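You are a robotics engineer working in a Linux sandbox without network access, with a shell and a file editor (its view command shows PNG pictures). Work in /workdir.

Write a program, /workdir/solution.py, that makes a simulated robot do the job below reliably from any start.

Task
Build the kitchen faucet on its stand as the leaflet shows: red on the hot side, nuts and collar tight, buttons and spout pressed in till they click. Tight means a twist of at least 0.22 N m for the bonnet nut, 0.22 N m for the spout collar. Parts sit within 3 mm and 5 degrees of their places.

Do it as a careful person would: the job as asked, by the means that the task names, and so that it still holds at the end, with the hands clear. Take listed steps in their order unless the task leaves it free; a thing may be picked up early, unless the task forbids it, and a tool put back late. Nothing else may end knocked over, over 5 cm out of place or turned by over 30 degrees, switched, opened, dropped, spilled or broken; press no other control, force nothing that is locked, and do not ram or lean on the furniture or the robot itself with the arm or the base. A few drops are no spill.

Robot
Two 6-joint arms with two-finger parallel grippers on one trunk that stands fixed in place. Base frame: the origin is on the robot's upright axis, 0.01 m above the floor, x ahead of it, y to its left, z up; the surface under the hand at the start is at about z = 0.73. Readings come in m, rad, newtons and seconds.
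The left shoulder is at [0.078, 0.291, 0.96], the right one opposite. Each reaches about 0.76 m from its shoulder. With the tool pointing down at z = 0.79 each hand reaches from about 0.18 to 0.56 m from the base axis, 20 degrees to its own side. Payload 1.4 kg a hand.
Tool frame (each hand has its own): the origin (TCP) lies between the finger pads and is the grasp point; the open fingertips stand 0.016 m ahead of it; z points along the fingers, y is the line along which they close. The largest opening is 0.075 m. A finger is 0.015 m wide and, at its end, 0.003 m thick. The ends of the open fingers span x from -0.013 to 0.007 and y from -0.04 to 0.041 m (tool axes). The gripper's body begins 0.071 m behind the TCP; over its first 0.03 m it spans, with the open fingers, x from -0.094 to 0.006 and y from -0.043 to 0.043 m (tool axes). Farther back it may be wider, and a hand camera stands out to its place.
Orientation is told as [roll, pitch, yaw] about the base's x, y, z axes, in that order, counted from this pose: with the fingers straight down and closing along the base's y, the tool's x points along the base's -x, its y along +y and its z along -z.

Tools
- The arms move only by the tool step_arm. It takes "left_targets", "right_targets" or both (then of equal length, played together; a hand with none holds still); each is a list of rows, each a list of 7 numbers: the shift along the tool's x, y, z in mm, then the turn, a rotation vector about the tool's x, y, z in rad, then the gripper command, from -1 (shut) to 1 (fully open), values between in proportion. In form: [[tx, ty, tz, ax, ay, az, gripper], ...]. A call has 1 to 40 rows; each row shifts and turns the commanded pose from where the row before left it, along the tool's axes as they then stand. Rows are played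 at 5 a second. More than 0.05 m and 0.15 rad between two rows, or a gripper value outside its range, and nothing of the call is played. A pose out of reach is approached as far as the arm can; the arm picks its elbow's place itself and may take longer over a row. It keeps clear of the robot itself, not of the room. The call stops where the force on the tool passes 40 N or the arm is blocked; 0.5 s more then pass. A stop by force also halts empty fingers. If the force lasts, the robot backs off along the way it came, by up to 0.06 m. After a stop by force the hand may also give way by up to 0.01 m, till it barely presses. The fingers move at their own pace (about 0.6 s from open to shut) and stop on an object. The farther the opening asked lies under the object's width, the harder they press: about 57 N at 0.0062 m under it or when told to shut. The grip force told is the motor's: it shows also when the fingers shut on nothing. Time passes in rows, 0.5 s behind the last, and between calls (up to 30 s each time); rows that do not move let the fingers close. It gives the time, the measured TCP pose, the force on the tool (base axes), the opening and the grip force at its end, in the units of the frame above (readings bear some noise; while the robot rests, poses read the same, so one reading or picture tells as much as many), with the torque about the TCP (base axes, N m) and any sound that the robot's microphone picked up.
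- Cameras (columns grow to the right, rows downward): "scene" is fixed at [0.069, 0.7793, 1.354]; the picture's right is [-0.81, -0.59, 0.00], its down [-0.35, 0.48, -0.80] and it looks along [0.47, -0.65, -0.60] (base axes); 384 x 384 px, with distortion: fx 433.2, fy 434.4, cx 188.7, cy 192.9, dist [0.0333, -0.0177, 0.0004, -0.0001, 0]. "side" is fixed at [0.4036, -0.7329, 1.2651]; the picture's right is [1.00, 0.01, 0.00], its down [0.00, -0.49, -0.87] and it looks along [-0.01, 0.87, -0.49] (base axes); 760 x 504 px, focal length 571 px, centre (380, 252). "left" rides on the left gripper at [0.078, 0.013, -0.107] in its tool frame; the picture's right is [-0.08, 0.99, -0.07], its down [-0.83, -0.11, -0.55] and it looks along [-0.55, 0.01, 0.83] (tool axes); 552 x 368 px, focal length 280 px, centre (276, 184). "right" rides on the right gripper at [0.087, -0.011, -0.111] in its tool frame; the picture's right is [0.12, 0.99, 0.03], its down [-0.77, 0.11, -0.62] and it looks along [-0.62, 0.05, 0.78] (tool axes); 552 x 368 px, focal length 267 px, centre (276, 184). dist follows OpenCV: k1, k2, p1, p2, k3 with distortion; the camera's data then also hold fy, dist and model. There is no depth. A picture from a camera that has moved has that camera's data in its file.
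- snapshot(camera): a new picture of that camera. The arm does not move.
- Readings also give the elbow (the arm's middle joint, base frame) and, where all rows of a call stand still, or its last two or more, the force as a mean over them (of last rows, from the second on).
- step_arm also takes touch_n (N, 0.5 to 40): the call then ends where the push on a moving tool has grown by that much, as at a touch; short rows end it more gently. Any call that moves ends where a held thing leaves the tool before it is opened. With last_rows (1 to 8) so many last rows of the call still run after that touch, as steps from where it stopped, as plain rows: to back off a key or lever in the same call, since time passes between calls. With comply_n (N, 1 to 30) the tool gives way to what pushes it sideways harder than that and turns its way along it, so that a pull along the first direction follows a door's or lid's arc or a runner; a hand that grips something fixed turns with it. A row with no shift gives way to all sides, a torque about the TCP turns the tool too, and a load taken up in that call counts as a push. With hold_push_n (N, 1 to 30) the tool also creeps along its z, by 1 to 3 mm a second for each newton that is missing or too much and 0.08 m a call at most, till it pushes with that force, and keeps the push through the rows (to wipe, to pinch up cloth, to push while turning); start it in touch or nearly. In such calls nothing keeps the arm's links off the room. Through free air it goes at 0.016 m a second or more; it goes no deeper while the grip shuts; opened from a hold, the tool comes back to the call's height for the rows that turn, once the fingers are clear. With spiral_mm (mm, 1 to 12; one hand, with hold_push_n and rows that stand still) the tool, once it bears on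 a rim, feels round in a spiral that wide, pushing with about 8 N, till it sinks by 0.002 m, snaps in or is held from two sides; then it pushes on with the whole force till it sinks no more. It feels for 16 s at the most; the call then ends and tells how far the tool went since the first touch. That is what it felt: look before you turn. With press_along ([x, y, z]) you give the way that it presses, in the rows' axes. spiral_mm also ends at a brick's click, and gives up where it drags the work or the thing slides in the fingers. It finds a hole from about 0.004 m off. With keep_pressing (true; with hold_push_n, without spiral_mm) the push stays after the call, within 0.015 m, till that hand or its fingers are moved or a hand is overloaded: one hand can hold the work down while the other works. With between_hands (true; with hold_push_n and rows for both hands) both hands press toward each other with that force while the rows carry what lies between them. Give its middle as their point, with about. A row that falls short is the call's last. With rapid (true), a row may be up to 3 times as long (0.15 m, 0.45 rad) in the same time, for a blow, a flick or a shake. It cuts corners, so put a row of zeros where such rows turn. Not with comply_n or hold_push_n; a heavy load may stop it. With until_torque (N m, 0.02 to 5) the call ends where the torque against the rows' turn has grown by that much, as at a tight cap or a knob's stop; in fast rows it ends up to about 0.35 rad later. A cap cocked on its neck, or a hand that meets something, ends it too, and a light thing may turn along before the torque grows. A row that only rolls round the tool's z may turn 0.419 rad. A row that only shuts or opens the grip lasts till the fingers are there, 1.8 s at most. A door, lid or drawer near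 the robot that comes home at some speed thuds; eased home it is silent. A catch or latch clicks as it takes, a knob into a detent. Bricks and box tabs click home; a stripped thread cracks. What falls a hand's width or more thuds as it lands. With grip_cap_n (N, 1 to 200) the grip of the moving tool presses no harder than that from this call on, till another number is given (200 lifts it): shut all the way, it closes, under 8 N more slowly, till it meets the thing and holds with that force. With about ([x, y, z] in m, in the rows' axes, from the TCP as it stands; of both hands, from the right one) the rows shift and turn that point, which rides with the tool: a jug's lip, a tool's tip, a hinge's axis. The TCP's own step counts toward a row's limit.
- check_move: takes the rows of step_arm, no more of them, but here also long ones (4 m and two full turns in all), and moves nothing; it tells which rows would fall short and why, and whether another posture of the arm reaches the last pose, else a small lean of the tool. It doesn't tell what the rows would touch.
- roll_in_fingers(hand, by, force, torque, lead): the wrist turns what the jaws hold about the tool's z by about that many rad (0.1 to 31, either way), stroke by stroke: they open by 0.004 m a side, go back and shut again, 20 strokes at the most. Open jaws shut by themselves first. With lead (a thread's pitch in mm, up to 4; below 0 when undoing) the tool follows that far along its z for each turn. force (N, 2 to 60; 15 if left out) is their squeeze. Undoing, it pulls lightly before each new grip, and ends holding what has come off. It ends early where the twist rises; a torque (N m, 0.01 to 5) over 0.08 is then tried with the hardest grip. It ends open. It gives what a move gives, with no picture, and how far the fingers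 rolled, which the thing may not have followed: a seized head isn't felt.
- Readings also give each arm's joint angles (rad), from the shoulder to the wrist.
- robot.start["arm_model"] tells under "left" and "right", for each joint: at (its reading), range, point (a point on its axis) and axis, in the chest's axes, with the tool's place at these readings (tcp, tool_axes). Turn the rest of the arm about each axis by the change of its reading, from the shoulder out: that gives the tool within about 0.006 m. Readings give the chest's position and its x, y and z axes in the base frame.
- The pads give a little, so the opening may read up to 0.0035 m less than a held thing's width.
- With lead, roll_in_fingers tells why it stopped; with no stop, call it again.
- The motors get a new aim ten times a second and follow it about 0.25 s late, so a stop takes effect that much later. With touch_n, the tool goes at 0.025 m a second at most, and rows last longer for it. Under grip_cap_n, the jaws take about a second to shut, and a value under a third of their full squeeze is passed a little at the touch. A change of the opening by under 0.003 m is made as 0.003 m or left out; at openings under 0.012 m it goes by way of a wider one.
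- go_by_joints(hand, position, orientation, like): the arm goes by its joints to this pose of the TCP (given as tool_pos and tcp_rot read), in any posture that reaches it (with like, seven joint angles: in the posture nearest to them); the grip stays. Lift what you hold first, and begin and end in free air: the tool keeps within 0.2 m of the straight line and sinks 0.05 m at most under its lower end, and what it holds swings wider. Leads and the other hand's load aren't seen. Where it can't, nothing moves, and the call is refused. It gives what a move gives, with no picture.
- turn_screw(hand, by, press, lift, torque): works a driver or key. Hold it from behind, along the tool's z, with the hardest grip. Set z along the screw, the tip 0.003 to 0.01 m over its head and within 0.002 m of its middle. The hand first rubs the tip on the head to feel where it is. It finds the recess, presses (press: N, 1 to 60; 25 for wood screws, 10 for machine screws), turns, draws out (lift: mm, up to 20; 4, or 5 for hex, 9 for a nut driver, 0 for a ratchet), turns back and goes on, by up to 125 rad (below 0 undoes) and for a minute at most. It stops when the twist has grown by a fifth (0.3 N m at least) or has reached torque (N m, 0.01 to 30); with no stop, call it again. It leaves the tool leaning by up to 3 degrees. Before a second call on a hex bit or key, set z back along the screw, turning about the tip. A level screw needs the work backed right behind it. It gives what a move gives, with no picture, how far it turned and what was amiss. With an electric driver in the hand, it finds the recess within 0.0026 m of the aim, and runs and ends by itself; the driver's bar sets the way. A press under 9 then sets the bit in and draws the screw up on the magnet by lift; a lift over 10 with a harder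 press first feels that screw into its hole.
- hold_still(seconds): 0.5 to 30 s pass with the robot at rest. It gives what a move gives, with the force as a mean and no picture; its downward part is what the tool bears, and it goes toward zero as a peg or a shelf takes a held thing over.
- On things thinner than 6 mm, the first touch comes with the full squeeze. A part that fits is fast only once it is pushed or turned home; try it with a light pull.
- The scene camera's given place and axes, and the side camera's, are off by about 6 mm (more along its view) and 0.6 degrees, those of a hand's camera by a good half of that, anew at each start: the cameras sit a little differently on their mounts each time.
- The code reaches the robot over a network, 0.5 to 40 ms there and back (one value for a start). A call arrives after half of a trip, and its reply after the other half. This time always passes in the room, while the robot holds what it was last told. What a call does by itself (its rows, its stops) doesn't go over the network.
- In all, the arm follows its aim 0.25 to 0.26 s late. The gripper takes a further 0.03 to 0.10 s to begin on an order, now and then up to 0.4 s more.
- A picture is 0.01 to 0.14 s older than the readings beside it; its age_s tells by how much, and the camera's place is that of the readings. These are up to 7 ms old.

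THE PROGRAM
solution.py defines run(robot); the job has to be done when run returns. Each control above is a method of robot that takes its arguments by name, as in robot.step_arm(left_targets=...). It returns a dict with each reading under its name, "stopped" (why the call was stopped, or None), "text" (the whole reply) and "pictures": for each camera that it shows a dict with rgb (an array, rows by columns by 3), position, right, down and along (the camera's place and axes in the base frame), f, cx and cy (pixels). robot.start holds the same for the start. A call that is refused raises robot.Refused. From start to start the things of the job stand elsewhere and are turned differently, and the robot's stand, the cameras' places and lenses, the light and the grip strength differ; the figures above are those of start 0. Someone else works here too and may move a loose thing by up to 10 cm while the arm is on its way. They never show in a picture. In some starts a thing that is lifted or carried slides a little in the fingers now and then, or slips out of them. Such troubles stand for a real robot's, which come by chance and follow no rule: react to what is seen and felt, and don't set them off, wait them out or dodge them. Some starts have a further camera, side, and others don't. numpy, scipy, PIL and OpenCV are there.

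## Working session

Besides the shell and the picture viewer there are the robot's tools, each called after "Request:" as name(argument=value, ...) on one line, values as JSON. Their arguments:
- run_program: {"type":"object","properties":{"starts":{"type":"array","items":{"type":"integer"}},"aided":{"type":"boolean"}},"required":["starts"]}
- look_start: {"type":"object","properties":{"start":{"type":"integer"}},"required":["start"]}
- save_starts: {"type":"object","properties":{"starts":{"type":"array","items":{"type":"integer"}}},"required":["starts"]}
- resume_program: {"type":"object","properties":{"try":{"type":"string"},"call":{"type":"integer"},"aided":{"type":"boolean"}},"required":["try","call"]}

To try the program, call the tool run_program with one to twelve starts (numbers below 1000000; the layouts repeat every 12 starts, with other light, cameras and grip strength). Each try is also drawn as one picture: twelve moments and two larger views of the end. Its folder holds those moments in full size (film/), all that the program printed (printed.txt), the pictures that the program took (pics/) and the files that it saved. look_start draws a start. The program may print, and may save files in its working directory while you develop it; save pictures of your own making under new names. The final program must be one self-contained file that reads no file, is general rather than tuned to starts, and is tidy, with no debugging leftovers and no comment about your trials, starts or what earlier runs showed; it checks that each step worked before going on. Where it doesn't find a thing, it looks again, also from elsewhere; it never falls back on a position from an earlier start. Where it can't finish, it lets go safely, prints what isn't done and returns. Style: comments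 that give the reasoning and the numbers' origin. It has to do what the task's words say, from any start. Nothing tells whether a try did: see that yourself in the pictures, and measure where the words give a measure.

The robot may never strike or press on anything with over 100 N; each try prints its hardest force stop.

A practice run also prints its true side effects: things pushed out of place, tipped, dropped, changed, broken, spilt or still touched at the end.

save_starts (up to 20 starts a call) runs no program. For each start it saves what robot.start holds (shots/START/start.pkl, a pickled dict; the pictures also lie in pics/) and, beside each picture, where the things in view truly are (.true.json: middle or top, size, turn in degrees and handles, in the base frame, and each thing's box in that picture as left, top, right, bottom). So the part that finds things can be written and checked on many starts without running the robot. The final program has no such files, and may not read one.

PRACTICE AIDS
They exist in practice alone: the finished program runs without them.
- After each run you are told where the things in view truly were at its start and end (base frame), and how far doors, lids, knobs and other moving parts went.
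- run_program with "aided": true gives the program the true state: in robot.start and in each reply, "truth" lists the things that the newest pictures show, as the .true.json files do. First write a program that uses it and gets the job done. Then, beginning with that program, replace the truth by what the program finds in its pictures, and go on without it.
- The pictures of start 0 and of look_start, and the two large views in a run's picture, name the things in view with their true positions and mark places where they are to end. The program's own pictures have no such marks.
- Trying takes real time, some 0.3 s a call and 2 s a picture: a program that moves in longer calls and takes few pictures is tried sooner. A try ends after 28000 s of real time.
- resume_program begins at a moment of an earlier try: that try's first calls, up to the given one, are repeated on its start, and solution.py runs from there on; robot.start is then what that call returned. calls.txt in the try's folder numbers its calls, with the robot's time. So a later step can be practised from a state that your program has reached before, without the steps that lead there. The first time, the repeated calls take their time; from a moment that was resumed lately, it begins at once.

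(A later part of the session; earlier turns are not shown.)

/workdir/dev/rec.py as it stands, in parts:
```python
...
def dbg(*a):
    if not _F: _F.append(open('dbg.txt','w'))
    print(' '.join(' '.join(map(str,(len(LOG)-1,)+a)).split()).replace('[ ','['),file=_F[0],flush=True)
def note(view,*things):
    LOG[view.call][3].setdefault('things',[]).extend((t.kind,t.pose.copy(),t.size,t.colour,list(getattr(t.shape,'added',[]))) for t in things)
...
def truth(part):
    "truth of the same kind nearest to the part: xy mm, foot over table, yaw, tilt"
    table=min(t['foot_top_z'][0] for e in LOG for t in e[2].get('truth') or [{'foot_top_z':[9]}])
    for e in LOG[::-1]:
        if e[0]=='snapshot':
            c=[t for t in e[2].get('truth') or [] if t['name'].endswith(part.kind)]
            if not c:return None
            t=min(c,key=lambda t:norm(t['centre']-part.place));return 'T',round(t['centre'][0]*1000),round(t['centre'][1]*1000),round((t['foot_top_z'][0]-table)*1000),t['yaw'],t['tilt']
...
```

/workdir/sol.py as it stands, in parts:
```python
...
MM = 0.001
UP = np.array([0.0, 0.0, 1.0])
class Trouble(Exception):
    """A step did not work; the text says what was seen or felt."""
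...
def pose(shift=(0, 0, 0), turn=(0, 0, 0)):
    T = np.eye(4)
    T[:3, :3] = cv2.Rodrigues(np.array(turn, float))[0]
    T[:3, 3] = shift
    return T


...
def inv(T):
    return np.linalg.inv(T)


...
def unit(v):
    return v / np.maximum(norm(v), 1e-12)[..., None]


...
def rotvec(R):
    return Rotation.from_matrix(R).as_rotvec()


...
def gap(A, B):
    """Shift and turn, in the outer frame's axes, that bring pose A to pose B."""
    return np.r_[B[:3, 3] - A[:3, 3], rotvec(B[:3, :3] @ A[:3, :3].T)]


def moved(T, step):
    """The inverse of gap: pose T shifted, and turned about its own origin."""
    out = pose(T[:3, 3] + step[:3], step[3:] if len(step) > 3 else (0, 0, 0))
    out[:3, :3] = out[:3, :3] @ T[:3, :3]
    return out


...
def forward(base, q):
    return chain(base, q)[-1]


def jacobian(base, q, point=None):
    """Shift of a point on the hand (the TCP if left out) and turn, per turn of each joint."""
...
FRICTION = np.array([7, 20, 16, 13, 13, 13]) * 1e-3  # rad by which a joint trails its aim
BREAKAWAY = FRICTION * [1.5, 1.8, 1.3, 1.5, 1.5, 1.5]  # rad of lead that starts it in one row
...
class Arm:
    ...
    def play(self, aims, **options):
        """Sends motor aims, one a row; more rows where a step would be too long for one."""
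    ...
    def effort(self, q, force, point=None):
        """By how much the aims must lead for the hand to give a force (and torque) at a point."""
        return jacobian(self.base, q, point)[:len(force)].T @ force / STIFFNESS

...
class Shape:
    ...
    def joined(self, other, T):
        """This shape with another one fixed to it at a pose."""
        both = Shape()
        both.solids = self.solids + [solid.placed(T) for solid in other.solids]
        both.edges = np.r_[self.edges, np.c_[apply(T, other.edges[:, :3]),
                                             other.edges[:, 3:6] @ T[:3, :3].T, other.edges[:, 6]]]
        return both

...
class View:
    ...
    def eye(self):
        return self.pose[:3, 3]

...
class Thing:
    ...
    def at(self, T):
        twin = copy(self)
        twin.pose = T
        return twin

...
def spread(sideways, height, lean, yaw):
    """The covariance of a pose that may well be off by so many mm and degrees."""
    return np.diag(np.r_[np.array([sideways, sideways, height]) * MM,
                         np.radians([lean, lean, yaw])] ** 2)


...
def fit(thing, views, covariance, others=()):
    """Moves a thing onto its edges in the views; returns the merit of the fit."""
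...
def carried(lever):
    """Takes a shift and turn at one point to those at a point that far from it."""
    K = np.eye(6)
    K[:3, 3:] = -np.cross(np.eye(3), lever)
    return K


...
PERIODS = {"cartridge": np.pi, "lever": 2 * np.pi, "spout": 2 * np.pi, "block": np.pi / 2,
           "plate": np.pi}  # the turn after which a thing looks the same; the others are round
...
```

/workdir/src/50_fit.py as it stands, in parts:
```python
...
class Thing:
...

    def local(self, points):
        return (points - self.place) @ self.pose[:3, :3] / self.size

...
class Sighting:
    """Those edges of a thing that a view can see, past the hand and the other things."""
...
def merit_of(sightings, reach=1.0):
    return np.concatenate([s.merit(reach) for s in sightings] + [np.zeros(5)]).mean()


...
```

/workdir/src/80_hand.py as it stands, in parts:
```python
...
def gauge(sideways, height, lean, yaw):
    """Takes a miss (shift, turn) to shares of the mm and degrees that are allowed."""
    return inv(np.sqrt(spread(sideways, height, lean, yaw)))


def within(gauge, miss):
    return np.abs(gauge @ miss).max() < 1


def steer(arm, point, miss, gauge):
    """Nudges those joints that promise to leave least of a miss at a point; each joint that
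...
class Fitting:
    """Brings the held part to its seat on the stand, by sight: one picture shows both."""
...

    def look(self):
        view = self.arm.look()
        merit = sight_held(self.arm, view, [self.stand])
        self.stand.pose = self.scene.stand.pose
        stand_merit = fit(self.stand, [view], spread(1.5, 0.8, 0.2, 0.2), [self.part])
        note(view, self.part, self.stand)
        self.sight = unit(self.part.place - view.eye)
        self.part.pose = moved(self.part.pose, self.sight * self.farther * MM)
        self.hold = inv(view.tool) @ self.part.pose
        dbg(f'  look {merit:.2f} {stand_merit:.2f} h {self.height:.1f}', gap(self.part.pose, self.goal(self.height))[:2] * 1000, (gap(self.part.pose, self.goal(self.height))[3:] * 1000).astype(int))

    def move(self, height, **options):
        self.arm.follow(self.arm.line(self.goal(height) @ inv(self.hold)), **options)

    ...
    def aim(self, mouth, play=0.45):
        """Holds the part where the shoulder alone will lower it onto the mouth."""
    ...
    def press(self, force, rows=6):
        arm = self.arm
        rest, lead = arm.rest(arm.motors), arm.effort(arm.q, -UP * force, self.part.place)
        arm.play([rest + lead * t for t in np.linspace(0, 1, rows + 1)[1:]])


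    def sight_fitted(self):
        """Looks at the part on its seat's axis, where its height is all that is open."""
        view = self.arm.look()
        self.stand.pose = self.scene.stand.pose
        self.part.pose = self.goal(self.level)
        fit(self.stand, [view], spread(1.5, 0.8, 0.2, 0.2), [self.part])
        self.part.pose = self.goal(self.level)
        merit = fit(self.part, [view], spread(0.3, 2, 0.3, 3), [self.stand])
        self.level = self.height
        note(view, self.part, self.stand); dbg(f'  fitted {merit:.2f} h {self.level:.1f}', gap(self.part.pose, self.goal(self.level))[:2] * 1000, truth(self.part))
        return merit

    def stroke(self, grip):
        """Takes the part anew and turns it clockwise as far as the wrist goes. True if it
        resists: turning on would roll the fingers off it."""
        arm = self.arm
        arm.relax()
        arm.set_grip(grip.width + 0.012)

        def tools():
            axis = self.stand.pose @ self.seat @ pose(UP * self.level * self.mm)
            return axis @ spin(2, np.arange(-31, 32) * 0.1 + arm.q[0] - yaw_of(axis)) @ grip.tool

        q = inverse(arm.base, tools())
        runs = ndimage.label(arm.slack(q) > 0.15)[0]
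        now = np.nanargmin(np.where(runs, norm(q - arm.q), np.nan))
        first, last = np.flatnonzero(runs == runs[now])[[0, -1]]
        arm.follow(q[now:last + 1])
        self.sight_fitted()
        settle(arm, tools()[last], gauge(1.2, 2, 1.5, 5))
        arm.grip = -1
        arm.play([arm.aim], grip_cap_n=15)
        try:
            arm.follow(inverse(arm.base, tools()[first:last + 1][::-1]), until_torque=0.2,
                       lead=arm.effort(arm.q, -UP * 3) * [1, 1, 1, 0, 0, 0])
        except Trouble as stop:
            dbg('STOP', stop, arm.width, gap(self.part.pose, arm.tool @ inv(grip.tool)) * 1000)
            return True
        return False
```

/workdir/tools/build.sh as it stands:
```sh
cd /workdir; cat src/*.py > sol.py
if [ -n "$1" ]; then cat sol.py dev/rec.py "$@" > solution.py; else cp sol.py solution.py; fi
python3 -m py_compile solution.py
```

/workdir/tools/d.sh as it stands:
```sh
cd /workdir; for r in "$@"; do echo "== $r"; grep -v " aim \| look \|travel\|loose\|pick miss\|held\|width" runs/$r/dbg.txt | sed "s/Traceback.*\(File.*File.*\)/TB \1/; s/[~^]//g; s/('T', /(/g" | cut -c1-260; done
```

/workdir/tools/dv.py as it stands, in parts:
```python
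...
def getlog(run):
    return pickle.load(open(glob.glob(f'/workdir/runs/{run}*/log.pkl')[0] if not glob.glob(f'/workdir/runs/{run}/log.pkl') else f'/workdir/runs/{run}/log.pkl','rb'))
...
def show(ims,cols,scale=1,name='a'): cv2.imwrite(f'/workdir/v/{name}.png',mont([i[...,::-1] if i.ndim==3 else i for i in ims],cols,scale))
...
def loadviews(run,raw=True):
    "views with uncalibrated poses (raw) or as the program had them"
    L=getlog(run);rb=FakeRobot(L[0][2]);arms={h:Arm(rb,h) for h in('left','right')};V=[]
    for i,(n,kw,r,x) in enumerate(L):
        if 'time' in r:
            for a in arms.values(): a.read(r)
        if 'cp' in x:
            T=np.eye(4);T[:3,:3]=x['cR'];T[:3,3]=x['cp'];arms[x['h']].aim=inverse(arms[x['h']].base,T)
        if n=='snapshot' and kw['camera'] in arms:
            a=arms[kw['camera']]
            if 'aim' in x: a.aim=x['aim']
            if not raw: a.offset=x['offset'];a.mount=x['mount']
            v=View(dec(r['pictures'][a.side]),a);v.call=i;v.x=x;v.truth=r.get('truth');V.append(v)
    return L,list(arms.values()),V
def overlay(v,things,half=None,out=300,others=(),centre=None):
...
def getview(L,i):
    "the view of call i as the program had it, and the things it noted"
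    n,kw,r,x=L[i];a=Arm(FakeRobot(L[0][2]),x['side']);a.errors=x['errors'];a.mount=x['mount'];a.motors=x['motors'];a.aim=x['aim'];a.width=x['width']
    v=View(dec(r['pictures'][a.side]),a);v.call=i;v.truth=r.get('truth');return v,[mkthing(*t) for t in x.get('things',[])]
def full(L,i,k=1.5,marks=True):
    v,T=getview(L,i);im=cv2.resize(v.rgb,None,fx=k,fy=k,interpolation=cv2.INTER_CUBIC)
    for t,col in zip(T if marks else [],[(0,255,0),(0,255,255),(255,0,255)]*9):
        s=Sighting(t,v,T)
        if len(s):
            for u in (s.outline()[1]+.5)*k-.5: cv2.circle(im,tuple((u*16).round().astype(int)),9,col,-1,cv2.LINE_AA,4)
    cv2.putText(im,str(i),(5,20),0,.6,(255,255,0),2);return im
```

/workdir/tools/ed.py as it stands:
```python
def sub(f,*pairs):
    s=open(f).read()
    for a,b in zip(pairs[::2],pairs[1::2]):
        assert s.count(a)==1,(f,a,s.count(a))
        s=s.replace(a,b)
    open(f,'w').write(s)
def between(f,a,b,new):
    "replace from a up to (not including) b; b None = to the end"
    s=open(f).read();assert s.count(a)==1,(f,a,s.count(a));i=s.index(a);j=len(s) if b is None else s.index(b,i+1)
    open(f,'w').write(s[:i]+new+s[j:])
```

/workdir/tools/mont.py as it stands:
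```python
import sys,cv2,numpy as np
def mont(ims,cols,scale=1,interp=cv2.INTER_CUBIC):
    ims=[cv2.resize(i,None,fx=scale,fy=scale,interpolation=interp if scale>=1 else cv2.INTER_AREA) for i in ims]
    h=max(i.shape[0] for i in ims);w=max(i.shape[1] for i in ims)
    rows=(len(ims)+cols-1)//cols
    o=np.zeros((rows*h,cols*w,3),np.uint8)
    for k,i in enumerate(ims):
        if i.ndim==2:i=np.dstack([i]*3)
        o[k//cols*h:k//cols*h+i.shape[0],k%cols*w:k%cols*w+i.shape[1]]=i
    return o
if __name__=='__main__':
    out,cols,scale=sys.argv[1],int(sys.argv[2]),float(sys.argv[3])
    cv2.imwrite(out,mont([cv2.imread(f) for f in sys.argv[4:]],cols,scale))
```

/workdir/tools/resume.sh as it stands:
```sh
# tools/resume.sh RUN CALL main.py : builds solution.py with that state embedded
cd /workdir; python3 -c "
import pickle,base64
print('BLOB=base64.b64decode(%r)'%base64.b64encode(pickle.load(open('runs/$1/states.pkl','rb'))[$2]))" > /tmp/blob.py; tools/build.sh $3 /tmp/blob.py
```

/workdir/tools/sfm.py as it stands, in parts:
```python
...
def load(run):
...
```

Request:
resume_program(try="015_start0", call=182, aided=true)

```text
start 0: the program ran to its end; ended at 421 s after 69 calls; force stops 0; side effects: fct nut0 is still touched; picture: runs/019_start0/film.png
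truly, at the start (base frame, m): deck plate middle [0.591, 0.14, 0.748], turned -79.0 degrees; hot cartridge middle [0.318, 0.411, 0.761], turned 73.0 degrees; trim bell middle [0.548, -0.078, 0.747], turned -118.0 degrees; faucet lever middle [0.342, 0.079, 0.738], turned 149.0 degrees; cold cartridge middle [0.525, 0.473, 0.761], turned -48.0 degrees; trim bell middle [0.397, -0.263, 0.747], turned 13.0 degrees; faucet lever middle [0.37, -0.053, 0.738], turned 108.0 degrees; bonnet nut middle [0.229, 0.372, 0.739], turned -168.0 degrees; hot button middle [0.532, 0.294, 0.736], turned -15.0 degrees; bonnet nut middle [0.386, 0.131, 0.739], turned -21.0 degrees; cold button middle [0.486, 0.432, 0.736], turned -110.0 degrees; spout collar middle [0.408, 0.36, 0.743], turned -81.0 degrees; gooseneck spout middle [0.637, -0.205, 0.821], turned -173.0 degrees
truly, at the end (base frame, m): deck plate middle [0.476, 0.141, 0.778], turned -83.0 degrees; hot cartridge middle [0.463, 0.242, 0.809], turned 97.0 degrees; trim bell middle [0.548, -0.078, 0.747], turned -118.0 degrees; faucet lever middle [0.342, 0.079, 0.738], turned 149.0 degrees; cold cartridge middle [0.489, 0.042, 0.808], turned -82.0 degrees; trim bell middle [0.397, -0.263, 0.747], turned 13.0 degrees; faucet lever middle [0.37, -0.053, 0.738], turned 108.0 degrees; bonnet nut middle [0.463, 0.192, 0.793], turned 81.0 degrees; hot button middle [0.532, 0.294, 0.736], turned -15.0 degrees; bonnet nut middle [0.386, 0.131, 0.739], turned -21.0 degrees; cold button middle [0.486, 0.432, 0.736], turned -110.0 degrees; spout collar middle [0.408, 0.36, 0.743], turned -81.0 degrees; gooseneck spout middle [0.637, -0.205, 0.821], turned -173.0 degrees; leaflet middle [0.789, 0.292, 0.859], turned -74.0 degrees
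```

```bash
cd /workdir && tools/d.sh $(ls runs | tail -1)
```

```text
== 019_start0
18 q [-15.2 43.4 -7. -43.7 -4. -21.8] 10.0 [-0. 33.8 7.7 -1.6 -1.4 -0.1]
26 PULSE 10 [0, 0, 0, 0, 0, -2, 0, 2] [0. 0. 2. 0. 0. 0.]
34 PULSE 25 [0, 0, 0, 0, 2, -2, 0, 2] [0. 0. 0. 0. 2. 0.]
42 PULSE 40 [0, 0, 0, 0, 2, -4, 0, 4] [-1. 0. 2. 0. 4. 0.]
50 PULSE 55 [2, -2, 0, 2, 2, -4, 0, 4] [-1. 0. 0. 2. 4. 0.]
58 PULSE 70 [10, -1, 0, 0, 3, -3, 0, 3] [-1. 0. 0. 11. 5. 0.]
66 PULSE 90 [13, -12, 0, 7, 9, -14, 0, 9] [-3. 2. -2. 19. 9. 0.]
67 STAR 25 [0. 0. 2. -1. -4. 0.] [-3. 2. 0. 18. 5. 0.]
68 STAR 40 [-2. 0. -2. 0. 0. 0.] [-5. 2. -2. 18. 5. 0.]
69 STAR 55 [2. 0. 2. -2. 0. 0.] [-3. 2. 0. 16. 5. 0.]
69 real s 216
```

```bash
cd /workdir
PYTHONPATH=tools python3 - <<'E'
from ed import *
f='src/80_hand.py'
between(f,"    def aim(self, mouth","    def press(",'''    def aim(self, mouth, play):
        """Holds the part where the shoulder alone will lower it onto the mouth."""
        for _ in range(10):
            arc = self.arc()[0]
            miss = gap(self.part.pose, self.goal(mouth)) + arc * 5 * MM
            allowed = gauge(play, 3, 1.2, 0.3 if self.part.kind == "plate" else 2) \\
                @ (np.eye(6) - np.outer(arc * [1, 1, 0, 1, 1, 1], np.eye(6)[2]))
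            if within(allowed, miss):
                return
            if not within(gauge(7, 7, 3, 3), miss):
                self.move(mouth + 6)
            else:
                steer(self.arm, self.part.place, miss, allowed)
            self.look()

    def dip(self, height):
        """Lowers the part toward a height with the shoulder alone."""
        arm, turn = self.arm, self.arc()[1] * (height - self.height) * self.mm
        rest = arm.rest(arm.motors)
        arm.play([rest + t * turn + lead * np.sign(turn) for t in np.linspace(0.2, 1, 5)
                  for lead in (BREAKAWAY, FRICTION / 2)])
        self.look()

    def touched(self, mouth):
        """The part rests on an edge, so its height is known, and with that the one thing that
        a picture tells badly: how far off it is."""
        gain = self.doubt ** 2 * self.sight[2] / ((self.doubt * self.sight[2]) ** 2 + 0.7 ** 2)
        farther = gain * np.clip(mouth - self.height, -3, 3)
        self.farther, self.doubt = self.farther + farther, self.doubt * np.sqrt(1 - gain * self.sight[2])
        self.part.pose = moved(self.part.pose, self.sight * farther * MM)
        self.hold = inv(self.arm.tool) @ self.part.pose

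    def feel(self):
        """Slides the part to and fro on the edge under a light push, mostly along the line of
        sight, until it sinks. The wrist does it in single pulses, whose lead follows from how
        far the last ones got."""
        arm, middle = self.arm, self.goal(self.height)
        along, start, q = unit(self.sight * [1, 1, 0]), arm.motors, arm.q
        down = arm.effort(q, -UP * 2.5, self.part.place) + FRICTION * np.eye(6)[1]
        twist = 0.06 * (self.part.kind in ("cartridge", "lever"))
        J = jacobian(arm.base, q, self.part.place)[[0, 1, 5]] * [0, 0, 0, 1, 1, 1]
        J[2] *= self.part.kind in PERIODS
        leads = np.full((2, 6), 0.055) * [1, 1, 1, 1, 1, 0.4]
        for k in range(16):
            spoke = 1.8 * along * np.cos(2.75 * k) + 0.9 * np.cross(UP, along) * np.sin(2.75 * k)
            goal = moved(middle, np.r_[spoke * (1 + k / 25) * MM, UP * twist * np.sin(1.1 * k)])
            miss = gap(forward(arm.base, q + arm.motors - start) @ self.hold, goal)
            dbg('   feel', (miss - gap(middle, goal))[[0, 1, 2, 5]] * 1000, (leads[:, 3:].ravel() * 1000).astype(int))
            if miss[2] > 2.2 * MM:
                break
            change, before = np.linalg.pinv(J) @ miss[[0, 1, 5]], arm.motors
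            used = np.array([change < -0.0015, change > 0.0015])
            rest = arm.rest(np.r_[start[:3], before[3:]]) + down
            arm.play([rest + 2 * change + np.diff(leads * used, axis=0)[0], rest + change])
            lack = (change - arm.motors + before) * np.sign(change)
            leads = np.clip(leads + used * np.clip(1.5 * lack, -0.015, 0.015), 0.015, 0.12)
        self.look()

    def enter(self, mouths, play):
        """Gets the part past the edges on which it may come to rest."""
        for _ in range(4):
            self.aim(mouths[0], play)
            for mouth in mouths:
                if self.height > mouth + 9:
                    self.move(mouth + 3, pace=0.5)
                    self.look()
                if self.height > mouth - 2:
                    self.dip(mouth - 6)
                    dbg('DIP', mouth, round(self.height - mouth, 1), round(self.farther, 1), truth(self.part))
                if self.height > mouth - 2:
                    self.touched(mouth)
                    self.feel()
                    dbg('FELT', mouth, round(self.height - mouth, 1), round(self.farther, 1), truth(self.part))
                if self.height > mouth - 2:
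                    break
            else:
                return
            self.move(mouths[0] + 7, pace=0.5)
            self.look()
        raise Trouble(f"the {self.part} does not go on")

''')
f='dev/m3.py'
between(f,'STEPS=','def strokes','''STEPS=(('plate',None,0,42,[29.5]),('cartridge','red',1,48,[23]),('cartridge','blue',-1,48,[23]),('nut',None,1,58,[28,16,13]),('nut',None,-1,58,[28,16,13]),('collar',None,0,54,[17]),
 ('bell',None,1,54,[22,5]),('bell',None,-1,54,[22,5]),('lever',None,1,88,[20.5,12]),('lever',None,-1,88,[20.5,12]),('button','red',1,103.5,[5]),('button','blue',-1,103.5,[5]),('spout',None,0,53,[27,18]))
RISE=dict(nut=62,bell=66)
''')
between(f,"        for m in mouths:","        if kind in('plate','bell')","        F.enter(mouths,.9 if kind in('nut','bell','lever') else .55)\n")
E
tools/resume.sh 015_start0 68 dev/m3.py; sed -i 's/grep -v " aim /grep -v " feel \\| aim /' tools/d.sh
```

```text
(no output)
```

Request:
resume_program(try="015_start0", call=182, aided=true)

```text
start 0: the program ran to its end; ended at 1251 s after 506 calls; force stops 0; side effects: fct bell1 is still touched; picture: runs/020_start0/film.png
truly, at the start (base frame, m): deck plate middle [0.591, 0.14, 0.748], turned -79.0 degrees; hot cartridge middle [0.318, 0.411, 0.761], turned 73.0 degrees; trim bell middle [0.548, -0.078, 0.747], turned -118.0 degrees; faucet lever middle [0.342, 0.079, 0.738], turned 149.0 degrees; cold cartridge middle [0.525, 0.473, 0.761], turned -48.0 degrees; trim bell middle [0.397, -0.263, 0.747], turned 13.0 degrees; faucet lever middle [0.37, -0.053, 0.738], turned 108.0 degrees; bonnet nut middle [0.229, 0.372, 0.739], turned -168.0 degrees; hot button middle [0.532, 0.294, 0.736], turned -15.0 degrees; bonnet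 nut middle [0.386, 0.131, 0.739], turned -21.0 degrees; cold button middle [0.486, 0.432, 0.736], turned -110.0 degrees; spout collar middle [0.408, 0.36, 0.743], turned -81.0 degrees; gooseneck spout middle [0.637, -0.205, 0.821], turned -173.0 degrees
truly, at the end (base frame, m): deck plate middle [0.476, 0.143, 0.778], turned -82.0 degrees; hot cartridge middle [0.463, 0.242, 0.808], turned 96.0 degrees; trim bell middle [0.464, 0.242, 0.8], turned -94.0 degrees; faucet lever middle [0.342, 0.079, 0.738], turned 149.0 degrees; cold cartridge middle [0.489, 0.042, 0.808], turned -82.0 degrees; trim bell middle [0.497, 0.049, 0.844], turned 44.0 degrees; faucet lever middle [0.37, -0.053, 0.738], turned 108.0 degrees; bonnet nut middle [0.463, 0.243, 0.798], turned 86.0 degrees; hot button middle [0.532, 0.294, 0.736], turned -15.0 degrees; bonnet nut middle [0.489, 0.042, 0.798], turned -76.0 degrees; cold button middle [0.486, 0.432, 0.736], turned -110.0 degrees; spout collar middle [0.476, 0.142, 0.797], turned -146.0 degrees; gooseneck spout middle [0.637, -0.205, 0.821], turned -173.0 degrees; leaflet middle [0.789, 0.292, 0.859], turned -74.0 degrees
 not reach that far")
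<run_path>.Trouble: the right arm does not reach that far
```

```bash
cd /workdir && tools/d.sh $(ls runs | tail -1); grep " feel " runs/$(ls runs | tail -1)/dbg.txt | head -20
```

```text
== 020_start0
0 STATE {'n': 3}
0 PART nut 0.3 left 10
23 DIP 28 -6.3 0.0 (462, 242, 78, 108.0, 2)
25 DIP 16 1.0 0.0 (461, 242, 74, 109.0, 1)
27 FELT 16 -6.0 1.1 (463, 242, 67, 109.0, 2)
29 PRESS 8 5.8 (463, 243, 64, 110.0, 0) [-1.3 0.1 3.4]
33 fitted 0.69 h 7.8 [0.3 1.2] (463, 243, 64, 110.0, 0)
44 fitted 0.51 h 4.2 [0.8 1. ] (463, 243, 63, -108.0, 0)
54 fitted 0.47 h 2.6 [0.8 0.7] (463, 243, 62, 35.0, 0)
64 fitted 0.45 h 1.4 [0.7 0.8] (463, 243, 61, 179.0, 0)
73 fitted 0.48 h 0.7 [0.8 0.8] (463, 243, 60, -38.0, 0)
82 fitted 0.41 h -0.6 [-0.3 0.8] (463, 243, 59, 105.0, 0)
90 fitted 0.48 h -1.1 [0.5 0.5] (463, 243, 59, 88.0, 0)
95 fitted 0.66 h 1.4 [0.6 -0.3] (463, 243, 59, 88.0, 0)
101 TORQUE 0.45 [-2. 0. -2. 0. -2. -5.] [0.14, 0.05, 0.28] (463, 243, 59, 88.0, 0)
103 TORQUE 0.6 [-2. 0. 0. 0. 0. -5.] [0.07, 0.04, 0.46] (463, 243, 59, 88.0, 0)
105 TORQUE 0.8 [0. 0. 0. -1. -3. -16.] [-0.02, -0.01, 0.49] (463, 243, 59, 87.0, 0)
109 fitted 0.67 h 2.0 [0.6 -0.1] (463, 243, 59, 86.0, 0)
109 STATE {'n': 4}
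109 PART nut 0.8 left 20
132 DIP 28 4.3 0.0 (492, 38, 88, -58.0, 1)
138 FELT 28 -8.7 3.6 (486, 42, 77, -58.0, 3)
140 DIP 16 0.7 3.6 (486, 42, 74, -59.0, 2)
144 FELT 16 -3.2 4.1 (489, 41, 70, -58.0, 2)
146 DIP 13 -6.4 4.1 (489, 42, 65, -59.0, 1)
148 PRESS 8 4.6 (489, 42, 64, -59.0, 0) [1.7 -1.6 5.4]
152 fitted 0.63 h 6.0 [0.2 1.5] (489, 42, 64, -59.0, 0)
161 fitted 0.58 h 5.6 [-0.1 1.5] (489, 42, 63, 117.0, 0)
177 fitted 0.71 h 5.6 [0.6 0.9] (489, 42, 62, -68.0, 0)
187 fitted 0.70 h 4.6 [0.7 0.7] (489, 42, 61, 103.0, 0)
203 fitted 0.67 h 3.7 [0.7 0.9] (489, 42, 60, -85.0, 0)
212 fitted 0.63 h 1.6 [0.2 1.4] (489, 42, 60, 82.0, 0)
215 >> step_arm ['stopped in row 33 (left hand): the torque grew by the amount asked; the commanded pose is now the measured one']
215 STOP stopped in row 33 (left hand): the torque grew by the amount asked; the commanded pose is now the measured one 0.0376 [-0.1 -0.4 -1.2 -18.8 -1.9 -1228.3]
217 fitted 0.62 h 2.7 [-0.7 -1. ] (489, 42, 59, -77.0, 0)
228 TORQUE 0.45 [-4. -2. 4. -3. 0. -2.] [0.13, 0.66, -0.02] (489, 42, 59, -77.0, 0)
230 TORQUE 0.6 [0. 0. 0. 1. 0. 0.] [0.12, 0.6, 0.09] (489, 42, 59, -77.0, 0)
232 TORQUE 0.8 [0. -4. 5. -5. -2. -8.] [0.15, 0.99, 0.12] (489, 42, 59, -77.0, 0)
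236 fitted 0.62 h 2.4 [-0.4 -1.1] (489, 42, 59, -76.0, 0)
236 STATE {'n': 5}
236 PART collar 0.4 left 10
260 DIP 17 3.2 0.0 (479, 140, 72, -119.0, 0)
264 FELT 17 -4.5 3.2 (476, 142, 66, -118.0, 3)
266 PRESS 8 4.8 (476, 142, 59, -117.0, 0) [1.5 -0.4 2. ]
270 fitted 0.56 h 5.7 [0.4 0.9] (476, 142, 59, -117.0, 0)
280 fitted 0.55 h 4.8 [0.6 0.9] (476, 142, 58, 25.0, 0)
289 fitted 0.53 h 3.6 [0.5 0.6] (476, 142, 57, 172.0, 0)
298 fitted 0.55 h 3.2 [0.5 1.1] (476, 142, 56, -43.0, 0)
307 fitted 0.58 h 2.2 [0.6 1.1] (476, 142, 55, 100.0, 0)
319 fitted 0.58 h 1.1 [0.5 0.8] (476, 142, 54, -120.0, 0)
326 fitted 0.49 h 1.0 [-0.3 -1.1] (476, 142, 54, -146.0, 0)
333 TORQUE 0.45 [-1. 0. 0. 0. 4. -2.] [0.01, -0.12, 0.34] (476, 142, 54, -146.0, 0)
335 TORQUE 0.6 [-4. 0. 1. -2. 0. -1.] [-0.1, 0.01, 0.4] (476, 142, 54, -146.0, 0)
337 TORQUE 0.8 [0. 0. -1. 2. 0. -11.] [-0.02, 0.22, 0.57] (476, 142, 54, -146.0, 0)
341 fitted 0.53 h 0.5 [-0.2 -1. ] (476, 142, 54, -146.0, 0)
341 STATE {'n': 6}
341 PART bell 6.3 left 35
364 DIP 22 -7.9 0.0 (462, 243, 66, -94.0, 2)
368 DIP 5 -3.4 0.0 (462, 242, 54, -94.0, 1)
371 PRESS 8 -0.0 (464, 242, 54, -94.0, 0) [-0.4 -0.4 7.4]
375 fitted 0.61 h 1.4 [0.6 -0.1] (464, 242, 54, -94.0, 0)
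375 STATE {'n': 7}
375 PART bell 2.4 right 25
411 DIP 22 -2.6 0.0 (489, 41, 70, 45.0, 0)
415 DIP 5 4.4 0.0 (489, 41, 58, 45.0, 1)
432 FELT 5 1.6 3.8 (488, 41, 58, 45.0, 1)
446 DIP 22 3.3 3.8 (484, 38, 77, 44.0, 0)
463 FELT 22 1.6 6.0 (484, 39, 76, 44.0, 1)
469 DIP 22 0.6 6.0 (484, 39, 77, 44.0, 0)
486 SLID 0.43 0.71 [1.2 1.1 0.2 50.6 -66.9 -8.9]
486 FELT 22 0.4 6.3 (484, 39, 75, 44.0, 3)
506 real s 1277
25 feel [3.1 -0.3 -0. 0.1] [55 55 22 55 55 22]
26 feel [0.4 -0.1 5.6 -0. ] [55 55 22 55 55 22]
132 feel [-2.8 2.8 0. -0.1] [55 55 22 55 55 22]
133 feel [-2.8 2.8 0. -0.1] [55 55 22 66 59 22]
134 feel [-2.6 1.5 0.4 0.1] [55 55 21 81 65 22]
135 feel [-2.9 1.7 0.1 -2.1] [55 55 21 92 65 22]
136 feel [-2.3 2.7 0.2 0.5] [55 55 21 107 63 22]
137 feel [3.4 -1.8 9.7 -1.8] [55 55 21 99 63 22]
140 feel [3.1 -0.8 -0. -0.1] [55 55 22 55 55 22]
141 feel [-2. -0.5 0.5 -4. ] [47 55 22 55 40 22]
142 feel [2.1 -1. 2. -1.4] [47 43 22 52 40 22]
143 feel [1.2 1.2 3.8 1.3] [40 41 22 52 40 22]
260 feel [-2.5 1.5 0. 0.1] [55 55 22 55 55 22]
261 feel [-2.7 1.1 -0.2 -0.3] [55 55 22 59 55 22]
262 feel [1.8 -0.6 1. 0.9] [55 55 22 60 53 22]
263 feel [0.3 -0. 4.1 -0.3] [57 54 22 60 53 22]
415 feel [-5.6 -3. 0. -0. ] [55 55 22 55 55 22]
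416 feel [-4.9 -2. 0.8 0.4] [55 55 22 70 57 22]
417 feel [-4.6 -2.7 0.2 1. ] [55 55 21 85 65 22]
418 feel [-4.9 -2.5 0.2 1.8] [55 55 21 100 65 22]
```

```bash
cd /workdir && grep "STOP" runs/020_start0/dbg.txt | cut -c1-200; awk '$1>=375 && $1<=433' runs/020_start0/dbg.txt | grep -v " feel \|travel" | cut -c1-90 | paste - -; cat > /tmp/a.py <<'E'
from dv import *
L=getlog('020_start0');ims=[]
I=[i for i,e in enumerate(L) if e[0]=='snapshot' and 375<i<416]
for i in [I[0],I[2],I[3],I[4],409,411,415,364,371,73,95,319]:
    v,T=getview(L,i);ims.append(overlay(v,T,half=80,out=384));cv2.putText(ims[-1],str(i),(5,20),0,.6,(255,255,0),2)
show(ims,4)
E
./py /tmp/a.py
```

```text
93 STOP stopped in row 18 (left hand): the held thing left the tool; the commanded pose is now the measured one 0.0201 [23.7 3.8 -0.5 -10.8 -82.4 456.2]
215 STOP stopped in row 33 (left hand): the torque grew by the amount asked; the commanded pose is now the measured one 0.0376 [-0.1 -0.4 -1.2 -18.8 -1.9 -1228.3]
324 STOP stopped in row 33 (left hand): the held thing left the tool; the commanded pose is now the measured one 0.0071 [2.2 -29.6 -0.8 -74.7 -44.1 -1102. ]
375 fitted 0.61 h 1.4 [0.6 -0.1] ('T', 464, 242, 54, -94.0, 0)	375 STATE {'n': 7}
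375 PART bell 2.4 right 25	379 loose bell 0.57 [3.5 0.4 -0.6 0.9 3.2 0.5]
385 loose bell 0.69 [1. 0.3 -1.9 2.7 1. 0.2]	385 pick miss [1.2 1.1 -1.3 -0.9 10. 2.9]
386 width 0.0495 0.049259423587489574	388 held 0.73 [0.3 0.1 -0.6 0.6 0.5 -0.3]
390 look 0.75 0.53 h 65.6 [1. 5.3] [-18 28 0]	399 look 0.70 0.31 h 60.9 [2.2 -1.9] [-27 9 0]
401 look 0.73 0.27 h 28.2 [-4.4 -0.3] [1 8 0]	403 look 0.72 0.31 h 26.6 [5.7 1. ] [3 -10 0]
405 look 0.74 0.55 h 25.0 [-3. 0.9] [-4 20 0]	407 look 0.74 0.28 h 26.7 [0.1 -2.4] [-9 -5 0]
409 look 0.74 0.29 h 26.4 [-0.7 -0.9] [-6 1 0]	411 look 0.74 0.28 h 19.4 [-3.9 2.8] [1 -13 0]
411 DIP 22 -2.6 0.0 ('T', 489, 41, 70, 45.0, 0)	413 look 0.73 0.27 h 9.7 [-3.1 -0.9] [-12 13 0]
415 look 0.73 0.28 h 9.4 [-3.3 -0.9] [-14 11 0]	415 DIP 5 4.4 0.0 ('T', 489, 41, 58, 45.0, 1)
432 look 0.71 0.28 h 6.6 [-5.2 0.3] [-23 6 0]	432 FELT 5 1.6 3.8 ('T', 488, 41, 58, 45.0, 1)
```

View /workdir/v/a.png

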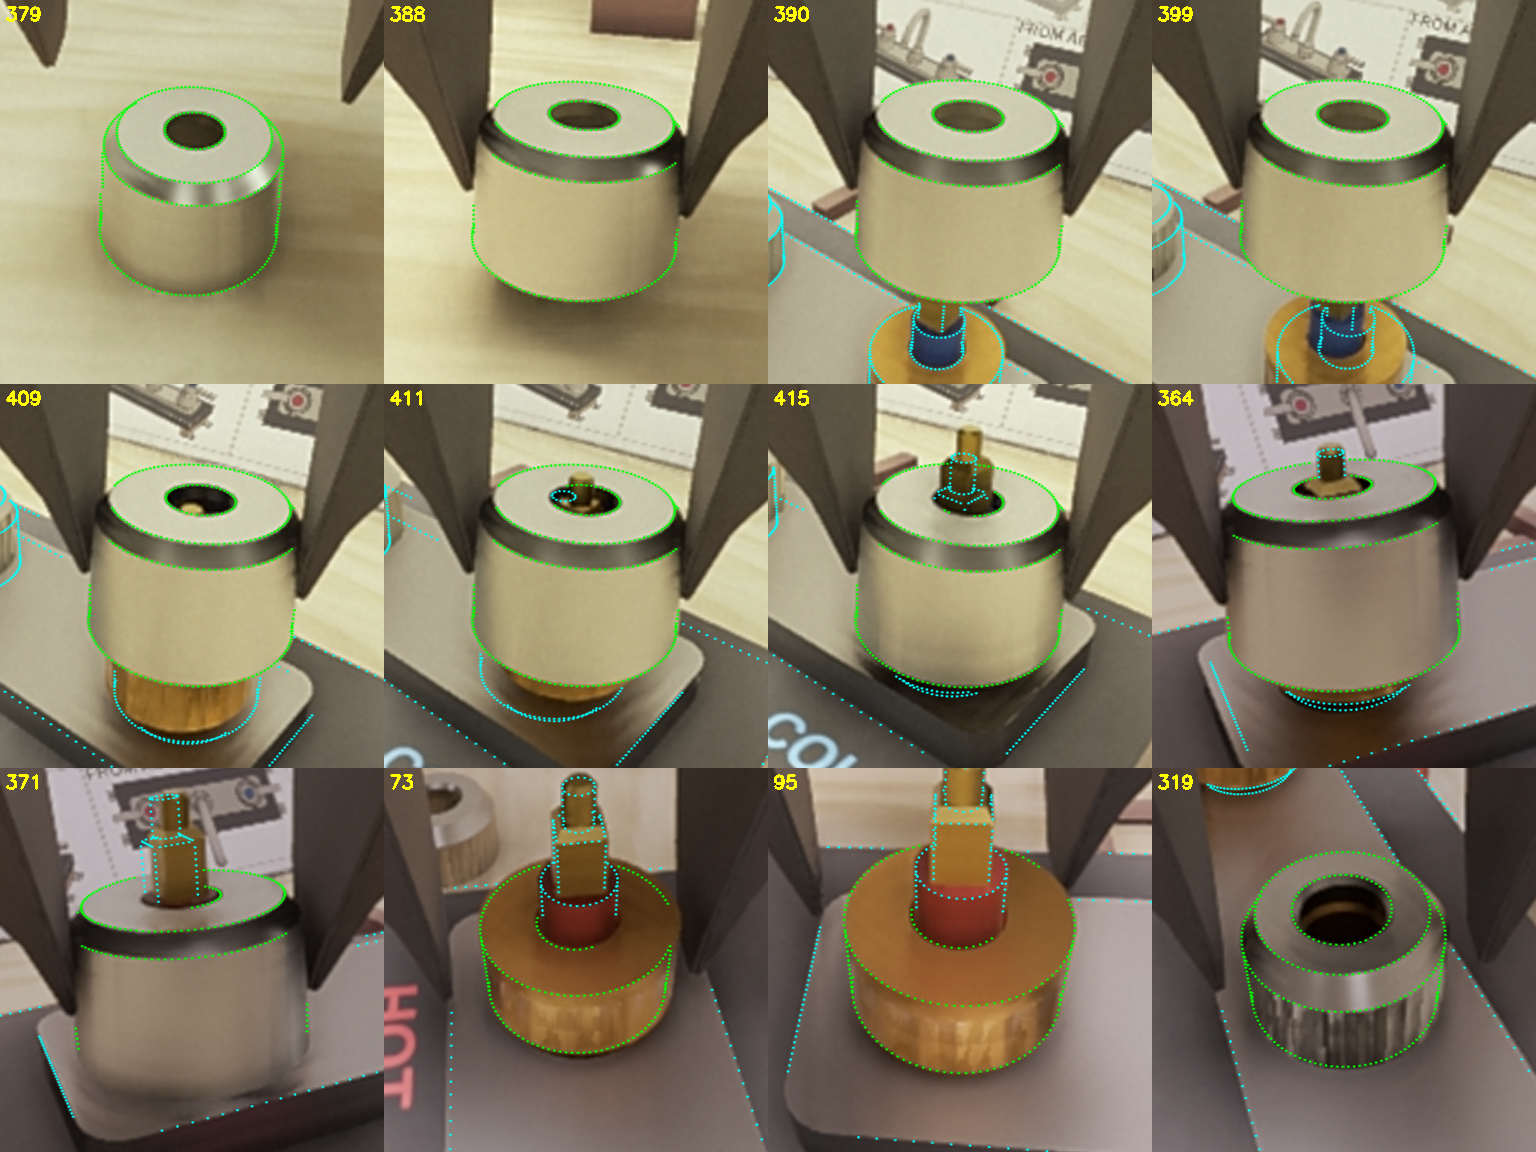

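```bash
cd /workdir && cat > /tmp/a.py <<'E'
from dv import *
import time
L=getlog('020_start0');st=pickle.loads(pickle.load(open('runs/020_start0/states.pkl','rb'))[375]);P0=st['things'][0][1]
print([a['errors']*1000 for a in st['arms']])
for i in [23,33,44,73,95,132,152,217,260,270,326,364,371,390,399,401,403,405,409,411,415,432]:
    v,T=getview(L,i);o=[]
    for sp in ((3,2,.4,.4),):
        s=T[1].at(P0);t=time.time();m=fit(s,[v],spread(*sp),T[:1]);m2=fit(s,[v],spread(1,1,.4,.4),T[:1]);d=gap(P0,s.pose);o+=[f'{m:.2f} {m2:.2f}',(carried(T[0].place-P0[:3,3])@d)*1000,round(time.time()-t,2)]
    print(i,v.arm.side[0],*o,(v.q*57.3).astype(int))
E
./py /tmp/a.py
```

```text
[array([ -6.9,  -2.1,  -6. , -15.6,  27.2, -16.1,   0.2,   2.6,   0.6,  -1.6,   1.8]), array([  6.7, -12.7, -13.5, -13.9, -24. , -41.2,   2.5,   7.4,   0.4,   1.7,  -1.8])]
23 l 0.60 0.60 [ 1.4 -1.4  0.6 -3.  13.5 -2. ] 0.09 [ -7  38  -3 -43   0   0]
33 l 0.55 0.56 [ 1.1  4.  -1.4 -3.7  2.2  1.5] 0.03 [ -6  40  -1 -33   8 106]
44 l 0.58 0.58 [ 1.8  2.5 -1.8 -8.3  0.1  0.7] 0.03 [ -5  39   0 -35   9 105]
73 l 0.50 0.57 [ 1.9  3.2 -1.2 -9.2 -1.1  1. ] 0.03 [ -5  40   0 -36   9 104]
95 l 0.52 0.54 [ 2.7 -0.6  0.9 -8.4  7.8 -4.4] 0.04 [ -6  40   0 -54   4  22]
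132 l 0.53 0.53 [ 1.9 -2.3  1.4 14.6 19.6  6.4] 0.05 [-30  48 -22 -45  -3  -6]
152 l 0.60 0.60 [ 2.   1.1  0.5 -1.7 -7.8 -0.4] 0.06 [-32  64 -48 -14  19  94]
217 l 0.47 0.47 [ 0.7 -0.6 -0.1 -5.5  0.6  6.6] 0.05 [-27  60 -37 -26 -21 -77]
260 l 0.55 0.56 [ 1.7 -0.7  0.8 -6.8  7.   0.6] 0.12 [-20  46 -17 -38   0  -2]
270 l 0.62 0.63 [ 1.8  0.7  0.2  3.5 -0.7  3.4] 0.06 [-18  48 -15 -27   9 107]
326 l 0.56 0.56 [ 2.  -1.6  0.  -2.9 -3.4 -0.8] 0.06 [-23  47 -14 -39 -13 -62]
364 l 0.54 0.54 [ 2.7 -0.6 -0.7 -3.8  4.2  2. ] 0.07 [ -7  21  29 -82   0   0]
371 l 0.48 0.52 [ 5.  -1.9  0.7 -3.8 -5.5 -0.8] 0.07 [ -7  22  32 -88   0   0]
390 r 0.56 0.56 [ 0.7  3.   4.2 -3.6  7.8  0.5] 0.11 [ 37  52 -39 -39   0   0]
399 r 0.57 0.57 [ 1.3  3.   4.3 -3.1  7.6  0. ] 0.11 [ 38  54 -39 -40   0  -1]
401 r 0.54 0.54 [4.  2.8 3.9 2.2 4.6 4.3] 0.1 [ 38  56 -37 -43   0   0]
403 r 0.55 0.55 [ 2.2  2.6  3.5  0.1 10.4  1.3] 0.12 [ 38  56 -36 -42   0   0]
405 r 0.55 0.55 [ 2.6  2.3  3.2 -1.9  8.4  1.3] 0.11 [ 38  56 -36 -44   0   0]
409 r 0.55 0.56 [ 2.5  2.3  4.  -1.1  8.3 -0.4] 0.11 [ 38  56 -36 -44   0   0]
411 r 0.53 0.53 [ 3.7  1.8  3.9  0.9  9.2 -1.9] 0.1 [ 37  57 -36 -43   0   0]
415 r 0.52 0.52 [ 1.6  3.3  4.3 -2.4 11.2 -0.2] 0.11 [ 38  56 -32 -48   0   0]
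432 r 0.53 0.53 [ 4.   1.9  4.6  1.3  4.7 -4.3] 0.11 [ 37  56 -33 -47   0   0]
```

```bash
cd /workdir
PYTHONPATH=tools python3 - <<'E'
from ed import *
f='src/80_hand.py'
sub(f,'''        self.stand.pose = self.scene.stand.pose
        stand_merit = fit(self.stand, [view], spread(1.5, 0.8, 0.2, 0.2), [self.part])
''','''        stand_merit = self.sight_stand(view)
''','''    def look(self):
''','''    def sight_stand(self, view):
        """The readings place the stand only to some millimetres, and differently by posture."""
        anew = self.stand.at(self.scene.stand.pose)
        fit(anew, [view], spread(3, 2.5, 0.6, 0.4), [self.part])
        merit, self.stand = max([(fit(stand, [view], spread(1.3, 1, 0.4, 0.3), [self.part]), stand)
                                 for stand in (self.stand, anew)], key=lambda each: each[0])
        return merit

    def look(self):
''','grip_cap_n=15','grip_cap_n=30')
between(f,'    def sight_fitted','    def stroke','''    def sight_fitted(self):
        """Looks at the part on its seat's axis, where its height is all that is open."""
        view = self.arm.look()
        self.part.pose = self.goal(self.level)
        self.sight_stand(view)
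        levels, wholes = np.arange(-2, 9), []
        for level in levels:
            wholes.append(self.stand.carrying(self.part.at(self.goal(level))))
        merits = np.array([fit(whole, [view], spread(0.7, 0.7, 0.2, 0.2)) for whole in wholes])
        self.stand.pose, self.level = wholes[merits.argmax()].pose, levels[merits.argmax()]
        self.part.pose = self.goal(self.level)
        merit = merit_of([Sighting(self.part, view, [self.stand])], 1.5)
        note(view, self.part, self.stand); dbg(f'  fitted {merit:.2f} h {self.level:.1f}', truth(self.part))
        return merit

''')
sub('src/50_fit.py','''    def local(self, points):''','''    def carrying(self, other):
        """A thing made of this one and another, as they stand."""
        both, T = self.at(self.pose), inv(self.pose) @ other.pose
        both.shape = self.shape.joined(other.shape, pose(T[:3, 3] / self.size, rotvec(T[:3, :3])))
        return both

    def local(self, points):''')
sub('dev/m3.py',"('nut',None,1,58,[28,16,13]),('nut',None,-1,58,[28,16,13])","('nut',None,1,59,[27,15,12]),('nut',None,-1,59,[27,15,12])")
E
tools/resume.sh 020_start0 375 dev/m3.py; sed -i 's/held\\|width/ held \\| width /' tools/d.sh; cat tools/d.sh; sed -n 556,559p runs/020_start0/calls.txt
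```

```text
cd /workdir; for r in "$@"; do echo "== $r"; grep -v " feel \| aim \| look \|travel\|loose\|pick miss\| held \| width " runs/$r/dbg.txt | sed "s/Traceback.*\(File.*File.*\)/TB \1/; s/[~^]//g; s/('T', /(/g" | cut -c1-260; done
556 1101.2 s step_arm
557 1101.2 s snapshot
558 1106.8 s step_arm
559 1107.5 s go_by_joints
```

Request:
resume_program(try="020_start0", call=557, aided=true)

```text
start 0: the program ran to its end; ended at 1345 s after 175 calls; force stops 0; side effects: none; picture: runs/021_start0/film.png
truly, at the start (base frame, m): deck plate middle [0.591, 0.14, 0.748], turned -79.0 degrees; hot cartridge middle [0.318, 0.411, 0.761], turned 73.0 degrees; trim bell middle [0.548, -0.078, 0.747], turned -118.0 degrees; faucet lever middle [0.342, 0.079, 0.738], turned 149.0 degrees; cold cartridge middle [0.525, 0.473, 0.761], turned -48.0 degrees; trim bell middle [0.397, -0.263, 0.747], turned 13.0 degrees; faucet lever middle [0.37, -0.053, 0.738], turned 108.0 degrees; bonnet nut middle [0.229, 0.372, 0.739], turned -168.0 degrees; hot button middle [0.532, 0.294, 0.736], turned -15.0 degrees; bonnet nut middle [0.386, 0.131, 0.739], turned -21.0 degrees; cold button middle [0.486, 0.432, 0.736], turned -110.0 degrees; spout collar middle [0.408, 0.36, 0.743], turned -81.0 degrees; gooseneck spout middle [0.637, -0.205, 0.821], turned -173.0 degrees
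truly, at the end (base frame, m): deck plate middle [0.475, 0.143, 0.778], turned -82.0 degrees; hot cartridge middle [0.463, 0.242, 0.808], turned 96.0 degrees; trim bell middle [0.464, 0.242, 0.8], turned -96.0 degrees; faucet lever middle [0.46, 0.268, 0.824], turned 96.0 degrees; cold cartridge middle [0.488, 0.042, 0.808], turned -83.0 degrees; trim bell middle [0.488, 0.041, 0.8], turned 46.0 degrees; faucet lever middle [0.492, 0.016, 0.828], turned -83.0 degrees; bonnet nut middle [0.463, 0.243, 0.798], turned 86.0 degrees; hot button middle [0.532, 0.294, 0.736], turned -15.0 degrees; bonnet nut middle [0.489, 0.042, 0.798], turned -80.0 degrees; cold button middle [0.486, 0.432, 0.736], turned -110.0 degrees; spout collar middle [0.476, 0.142, 0.797], turned -143.0 degrees; gooseneck spout middle [0.637, -0.205, 0.821], turned -173.0 degrees; leaflet middle [0.789, 0.292, 0.859], turned -74.0 degrees; empty faucet carton middle [0.732, 0.681, 0.765], turned -22.0 degrees
t} is not where it was")
<run_path>.Trouble: the red button is not where it was
```

```bash
cd /workdir && tools/d.sh $(ls runs | tail -1)
```

```text
== 021_start0
0 STATE {'n': 7}
0 PART bell 2.4 right 25
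26 DIP 22 1.1 0.0 (491, 43, 77, 46.0, 0)
31 FELT 22 -2.5 1.5 (488, 42, 73, 46.0, 1)
35 DIP 5 -1.9 1.5 (488, 41, 57, 46.0, 0)
37 FELT 5 -4.8 0.1 (489, 42, 54, 46.0, 0)
40 PRESS 8 0.0 (488, 41, 54, 46.0, 0) [2.2 0.4 7.2]
44 fitted 0.61 h -1.0 (488, 41, 54, 46.0, 0)
44 STATE {'n': 8}
44 PART lever 0.1 left 5
62 DIP 20.5 -5.4 0.0 (458, 267, 101, 100.0, 2)
64 DIP 12 -3.9 0.0 (458, 267, 94, 100.0, 2)
66 PRESS 8 6.3 (458, 267, 92, 100.0, 2) [1.8 0.3 5.1]
68 PRESS 15 5.1 (459, 267, 91, 100.0, 2) [-1.8 0.3 12.5]
70 PRESS 22 1.6 (459, 267, 87, 100.0, 2) [-2.5 0.4 18.2]
72 PRESS 30 1.3 (459, 267, 87, 99.0, 1) [-2. 0.3 27.9]
74 PRESS 40 2.3 (459, 268, 87, 99.0, 1) [0.2 0.4 35.4]
78 fitted 0.52 h -2.0 (460, 268, 83, 96.0, 4)
78 STATE {'n': 9}
78 PART lever 5.0 left 0
108 DIP 20.5 -4.9 0.0 (483, 17, 102, -98.0, 0)
110 DIP 12 3.3 0.0 (483, 17, 102, -98.0, 0)
115 FELT 12 -1.5 3.0 (485, 17, 99, -99.0, 0)
123 DIP 20.5 -3.7 3.0 (484, 18, 105, -97.0, 1)
125 DIP 12 0.8 3.0 (484, 18, 100, -97.0, 1)
127 FELT 12 -1.9 3.5 (486, 16, 99, -97.0, 1)
149 DIP 20.5 -2.5 3.5 (484, 18, 107, -98.0, 1)
151 DIP 12 0.2 3.5 (483, 19, 101, -98.0, 0)
155 FELT 12 -2.2 3.6 (486, 17, 99, -95.0, 1)
157 PRESS 8 9.9 (486, 17, 99, -95.0, 1) [0.7 0.1 7.7]
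159 PRESS 15 9.9 (486, 17, 99, -95.0, 1) [2.1 -1.4 13.4]
161 PRESS 22 10.0 (486, 17, 99, -95.0, 1) [-0.3 1.1 19.9]
163 PRESS 30 9.8 (486, 17, 99, -95.0, 1) [-1.6 0.7 26.9]
165 PRESS 40 9.6 (486, 17, 99, -94.0, 2) [0.5 0.1 36.6]
169 fitted 0.53 h 6.0 (492, 16, 83, -83.0, 9)
169 STATE {'n': 10}
169 PART red button 2.4 left 10
175 real s 1338
```

```bash
cd /workdir && awk '$1>=78 && $1<=108 || $1>169' runs/021_start0/dbg.txt | grep -v " feel \|travel\|Traceb" | cut -c1-90 | paste - -; cat > /tmp/a.py <<'E'
from dv import *
L=getlog('021_start0');ims=[]
I=[i for i,e in enumerate(L) if e[0]=='snapshot' and 78<i]
for i in [62,74,78,I[0],I[1],I[2],108,169,I[-2],I[-1]]:
    v,T=getview(L,i);ims.append(overlay(v,T,half=110,out=384));cv2.putText(ims[-1],str(i),(5,20),0,.6,(255,255,0),2)
show(ims,4)
E
./py /tmp/a.py
```

```text
78 fitted 0.52 h -2.0 ('T', 460, 268, 83, 96.0, 4)	78 STATE {'n': 9}
78 PART lever 5.0 left 0	80 loose lever 0.54 [1.9 -1.8 1.8 0.8 -0.2 17.1]
84 loose lever 0.53 [0.6 0. -0.6 -2.1 -0.8 -0.2]	84 pick miss [-0.4 -1.3 0.6 1.9 2. 1.4]
85 width 0.0364 0.037815315077264725	87 held 0.54 [-1.2 -0.1 -0.1 0.6 15.5 7.7]
90 look 0.54 0.62 h 36.1 [1.4 0.2] [11 -17 4]	92 look 0.56 0.61 h 20.8 [0.9 -2.3] [0 -11 -4]
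94 look 0.55 0.62 h 18.5 [-0.5 -0.2] [7 -7 3]	96 look 0.55 0.62 h 19.0 [0.4 -0. ] [9 -6 -10]
98 look 0.57 0.63 h 20.6 [1. -0.6] [10 -6 -6]	100 look 0.55 0.62 h 22.4 [0.8 -0.5] [12 -5 10]
102 look 0.55 0.63 h 21.8 [0. 0.1] [14 -2 9]	104 look 0.55 0.62 h 25.9 [1.2 -1.3] [13 0 13]
106 look 0.54 0.61 h 24.5 [-0.6 -0. ] [18 7 12]	108 look 0.58 0.62 h 15.6 [1.1 -1.3] [7 -3 16]
108 DIP 20.5 -4.9 0.0 ('T', 483, 17, 102, -98.0, 0)	171 loose red button 0.56 [3.6 0.1 0.3 0. 0. -0. ]
175 loose red button 0.00 [0. 0. 0. -0. -0. -0.]	175 real s 1338
```

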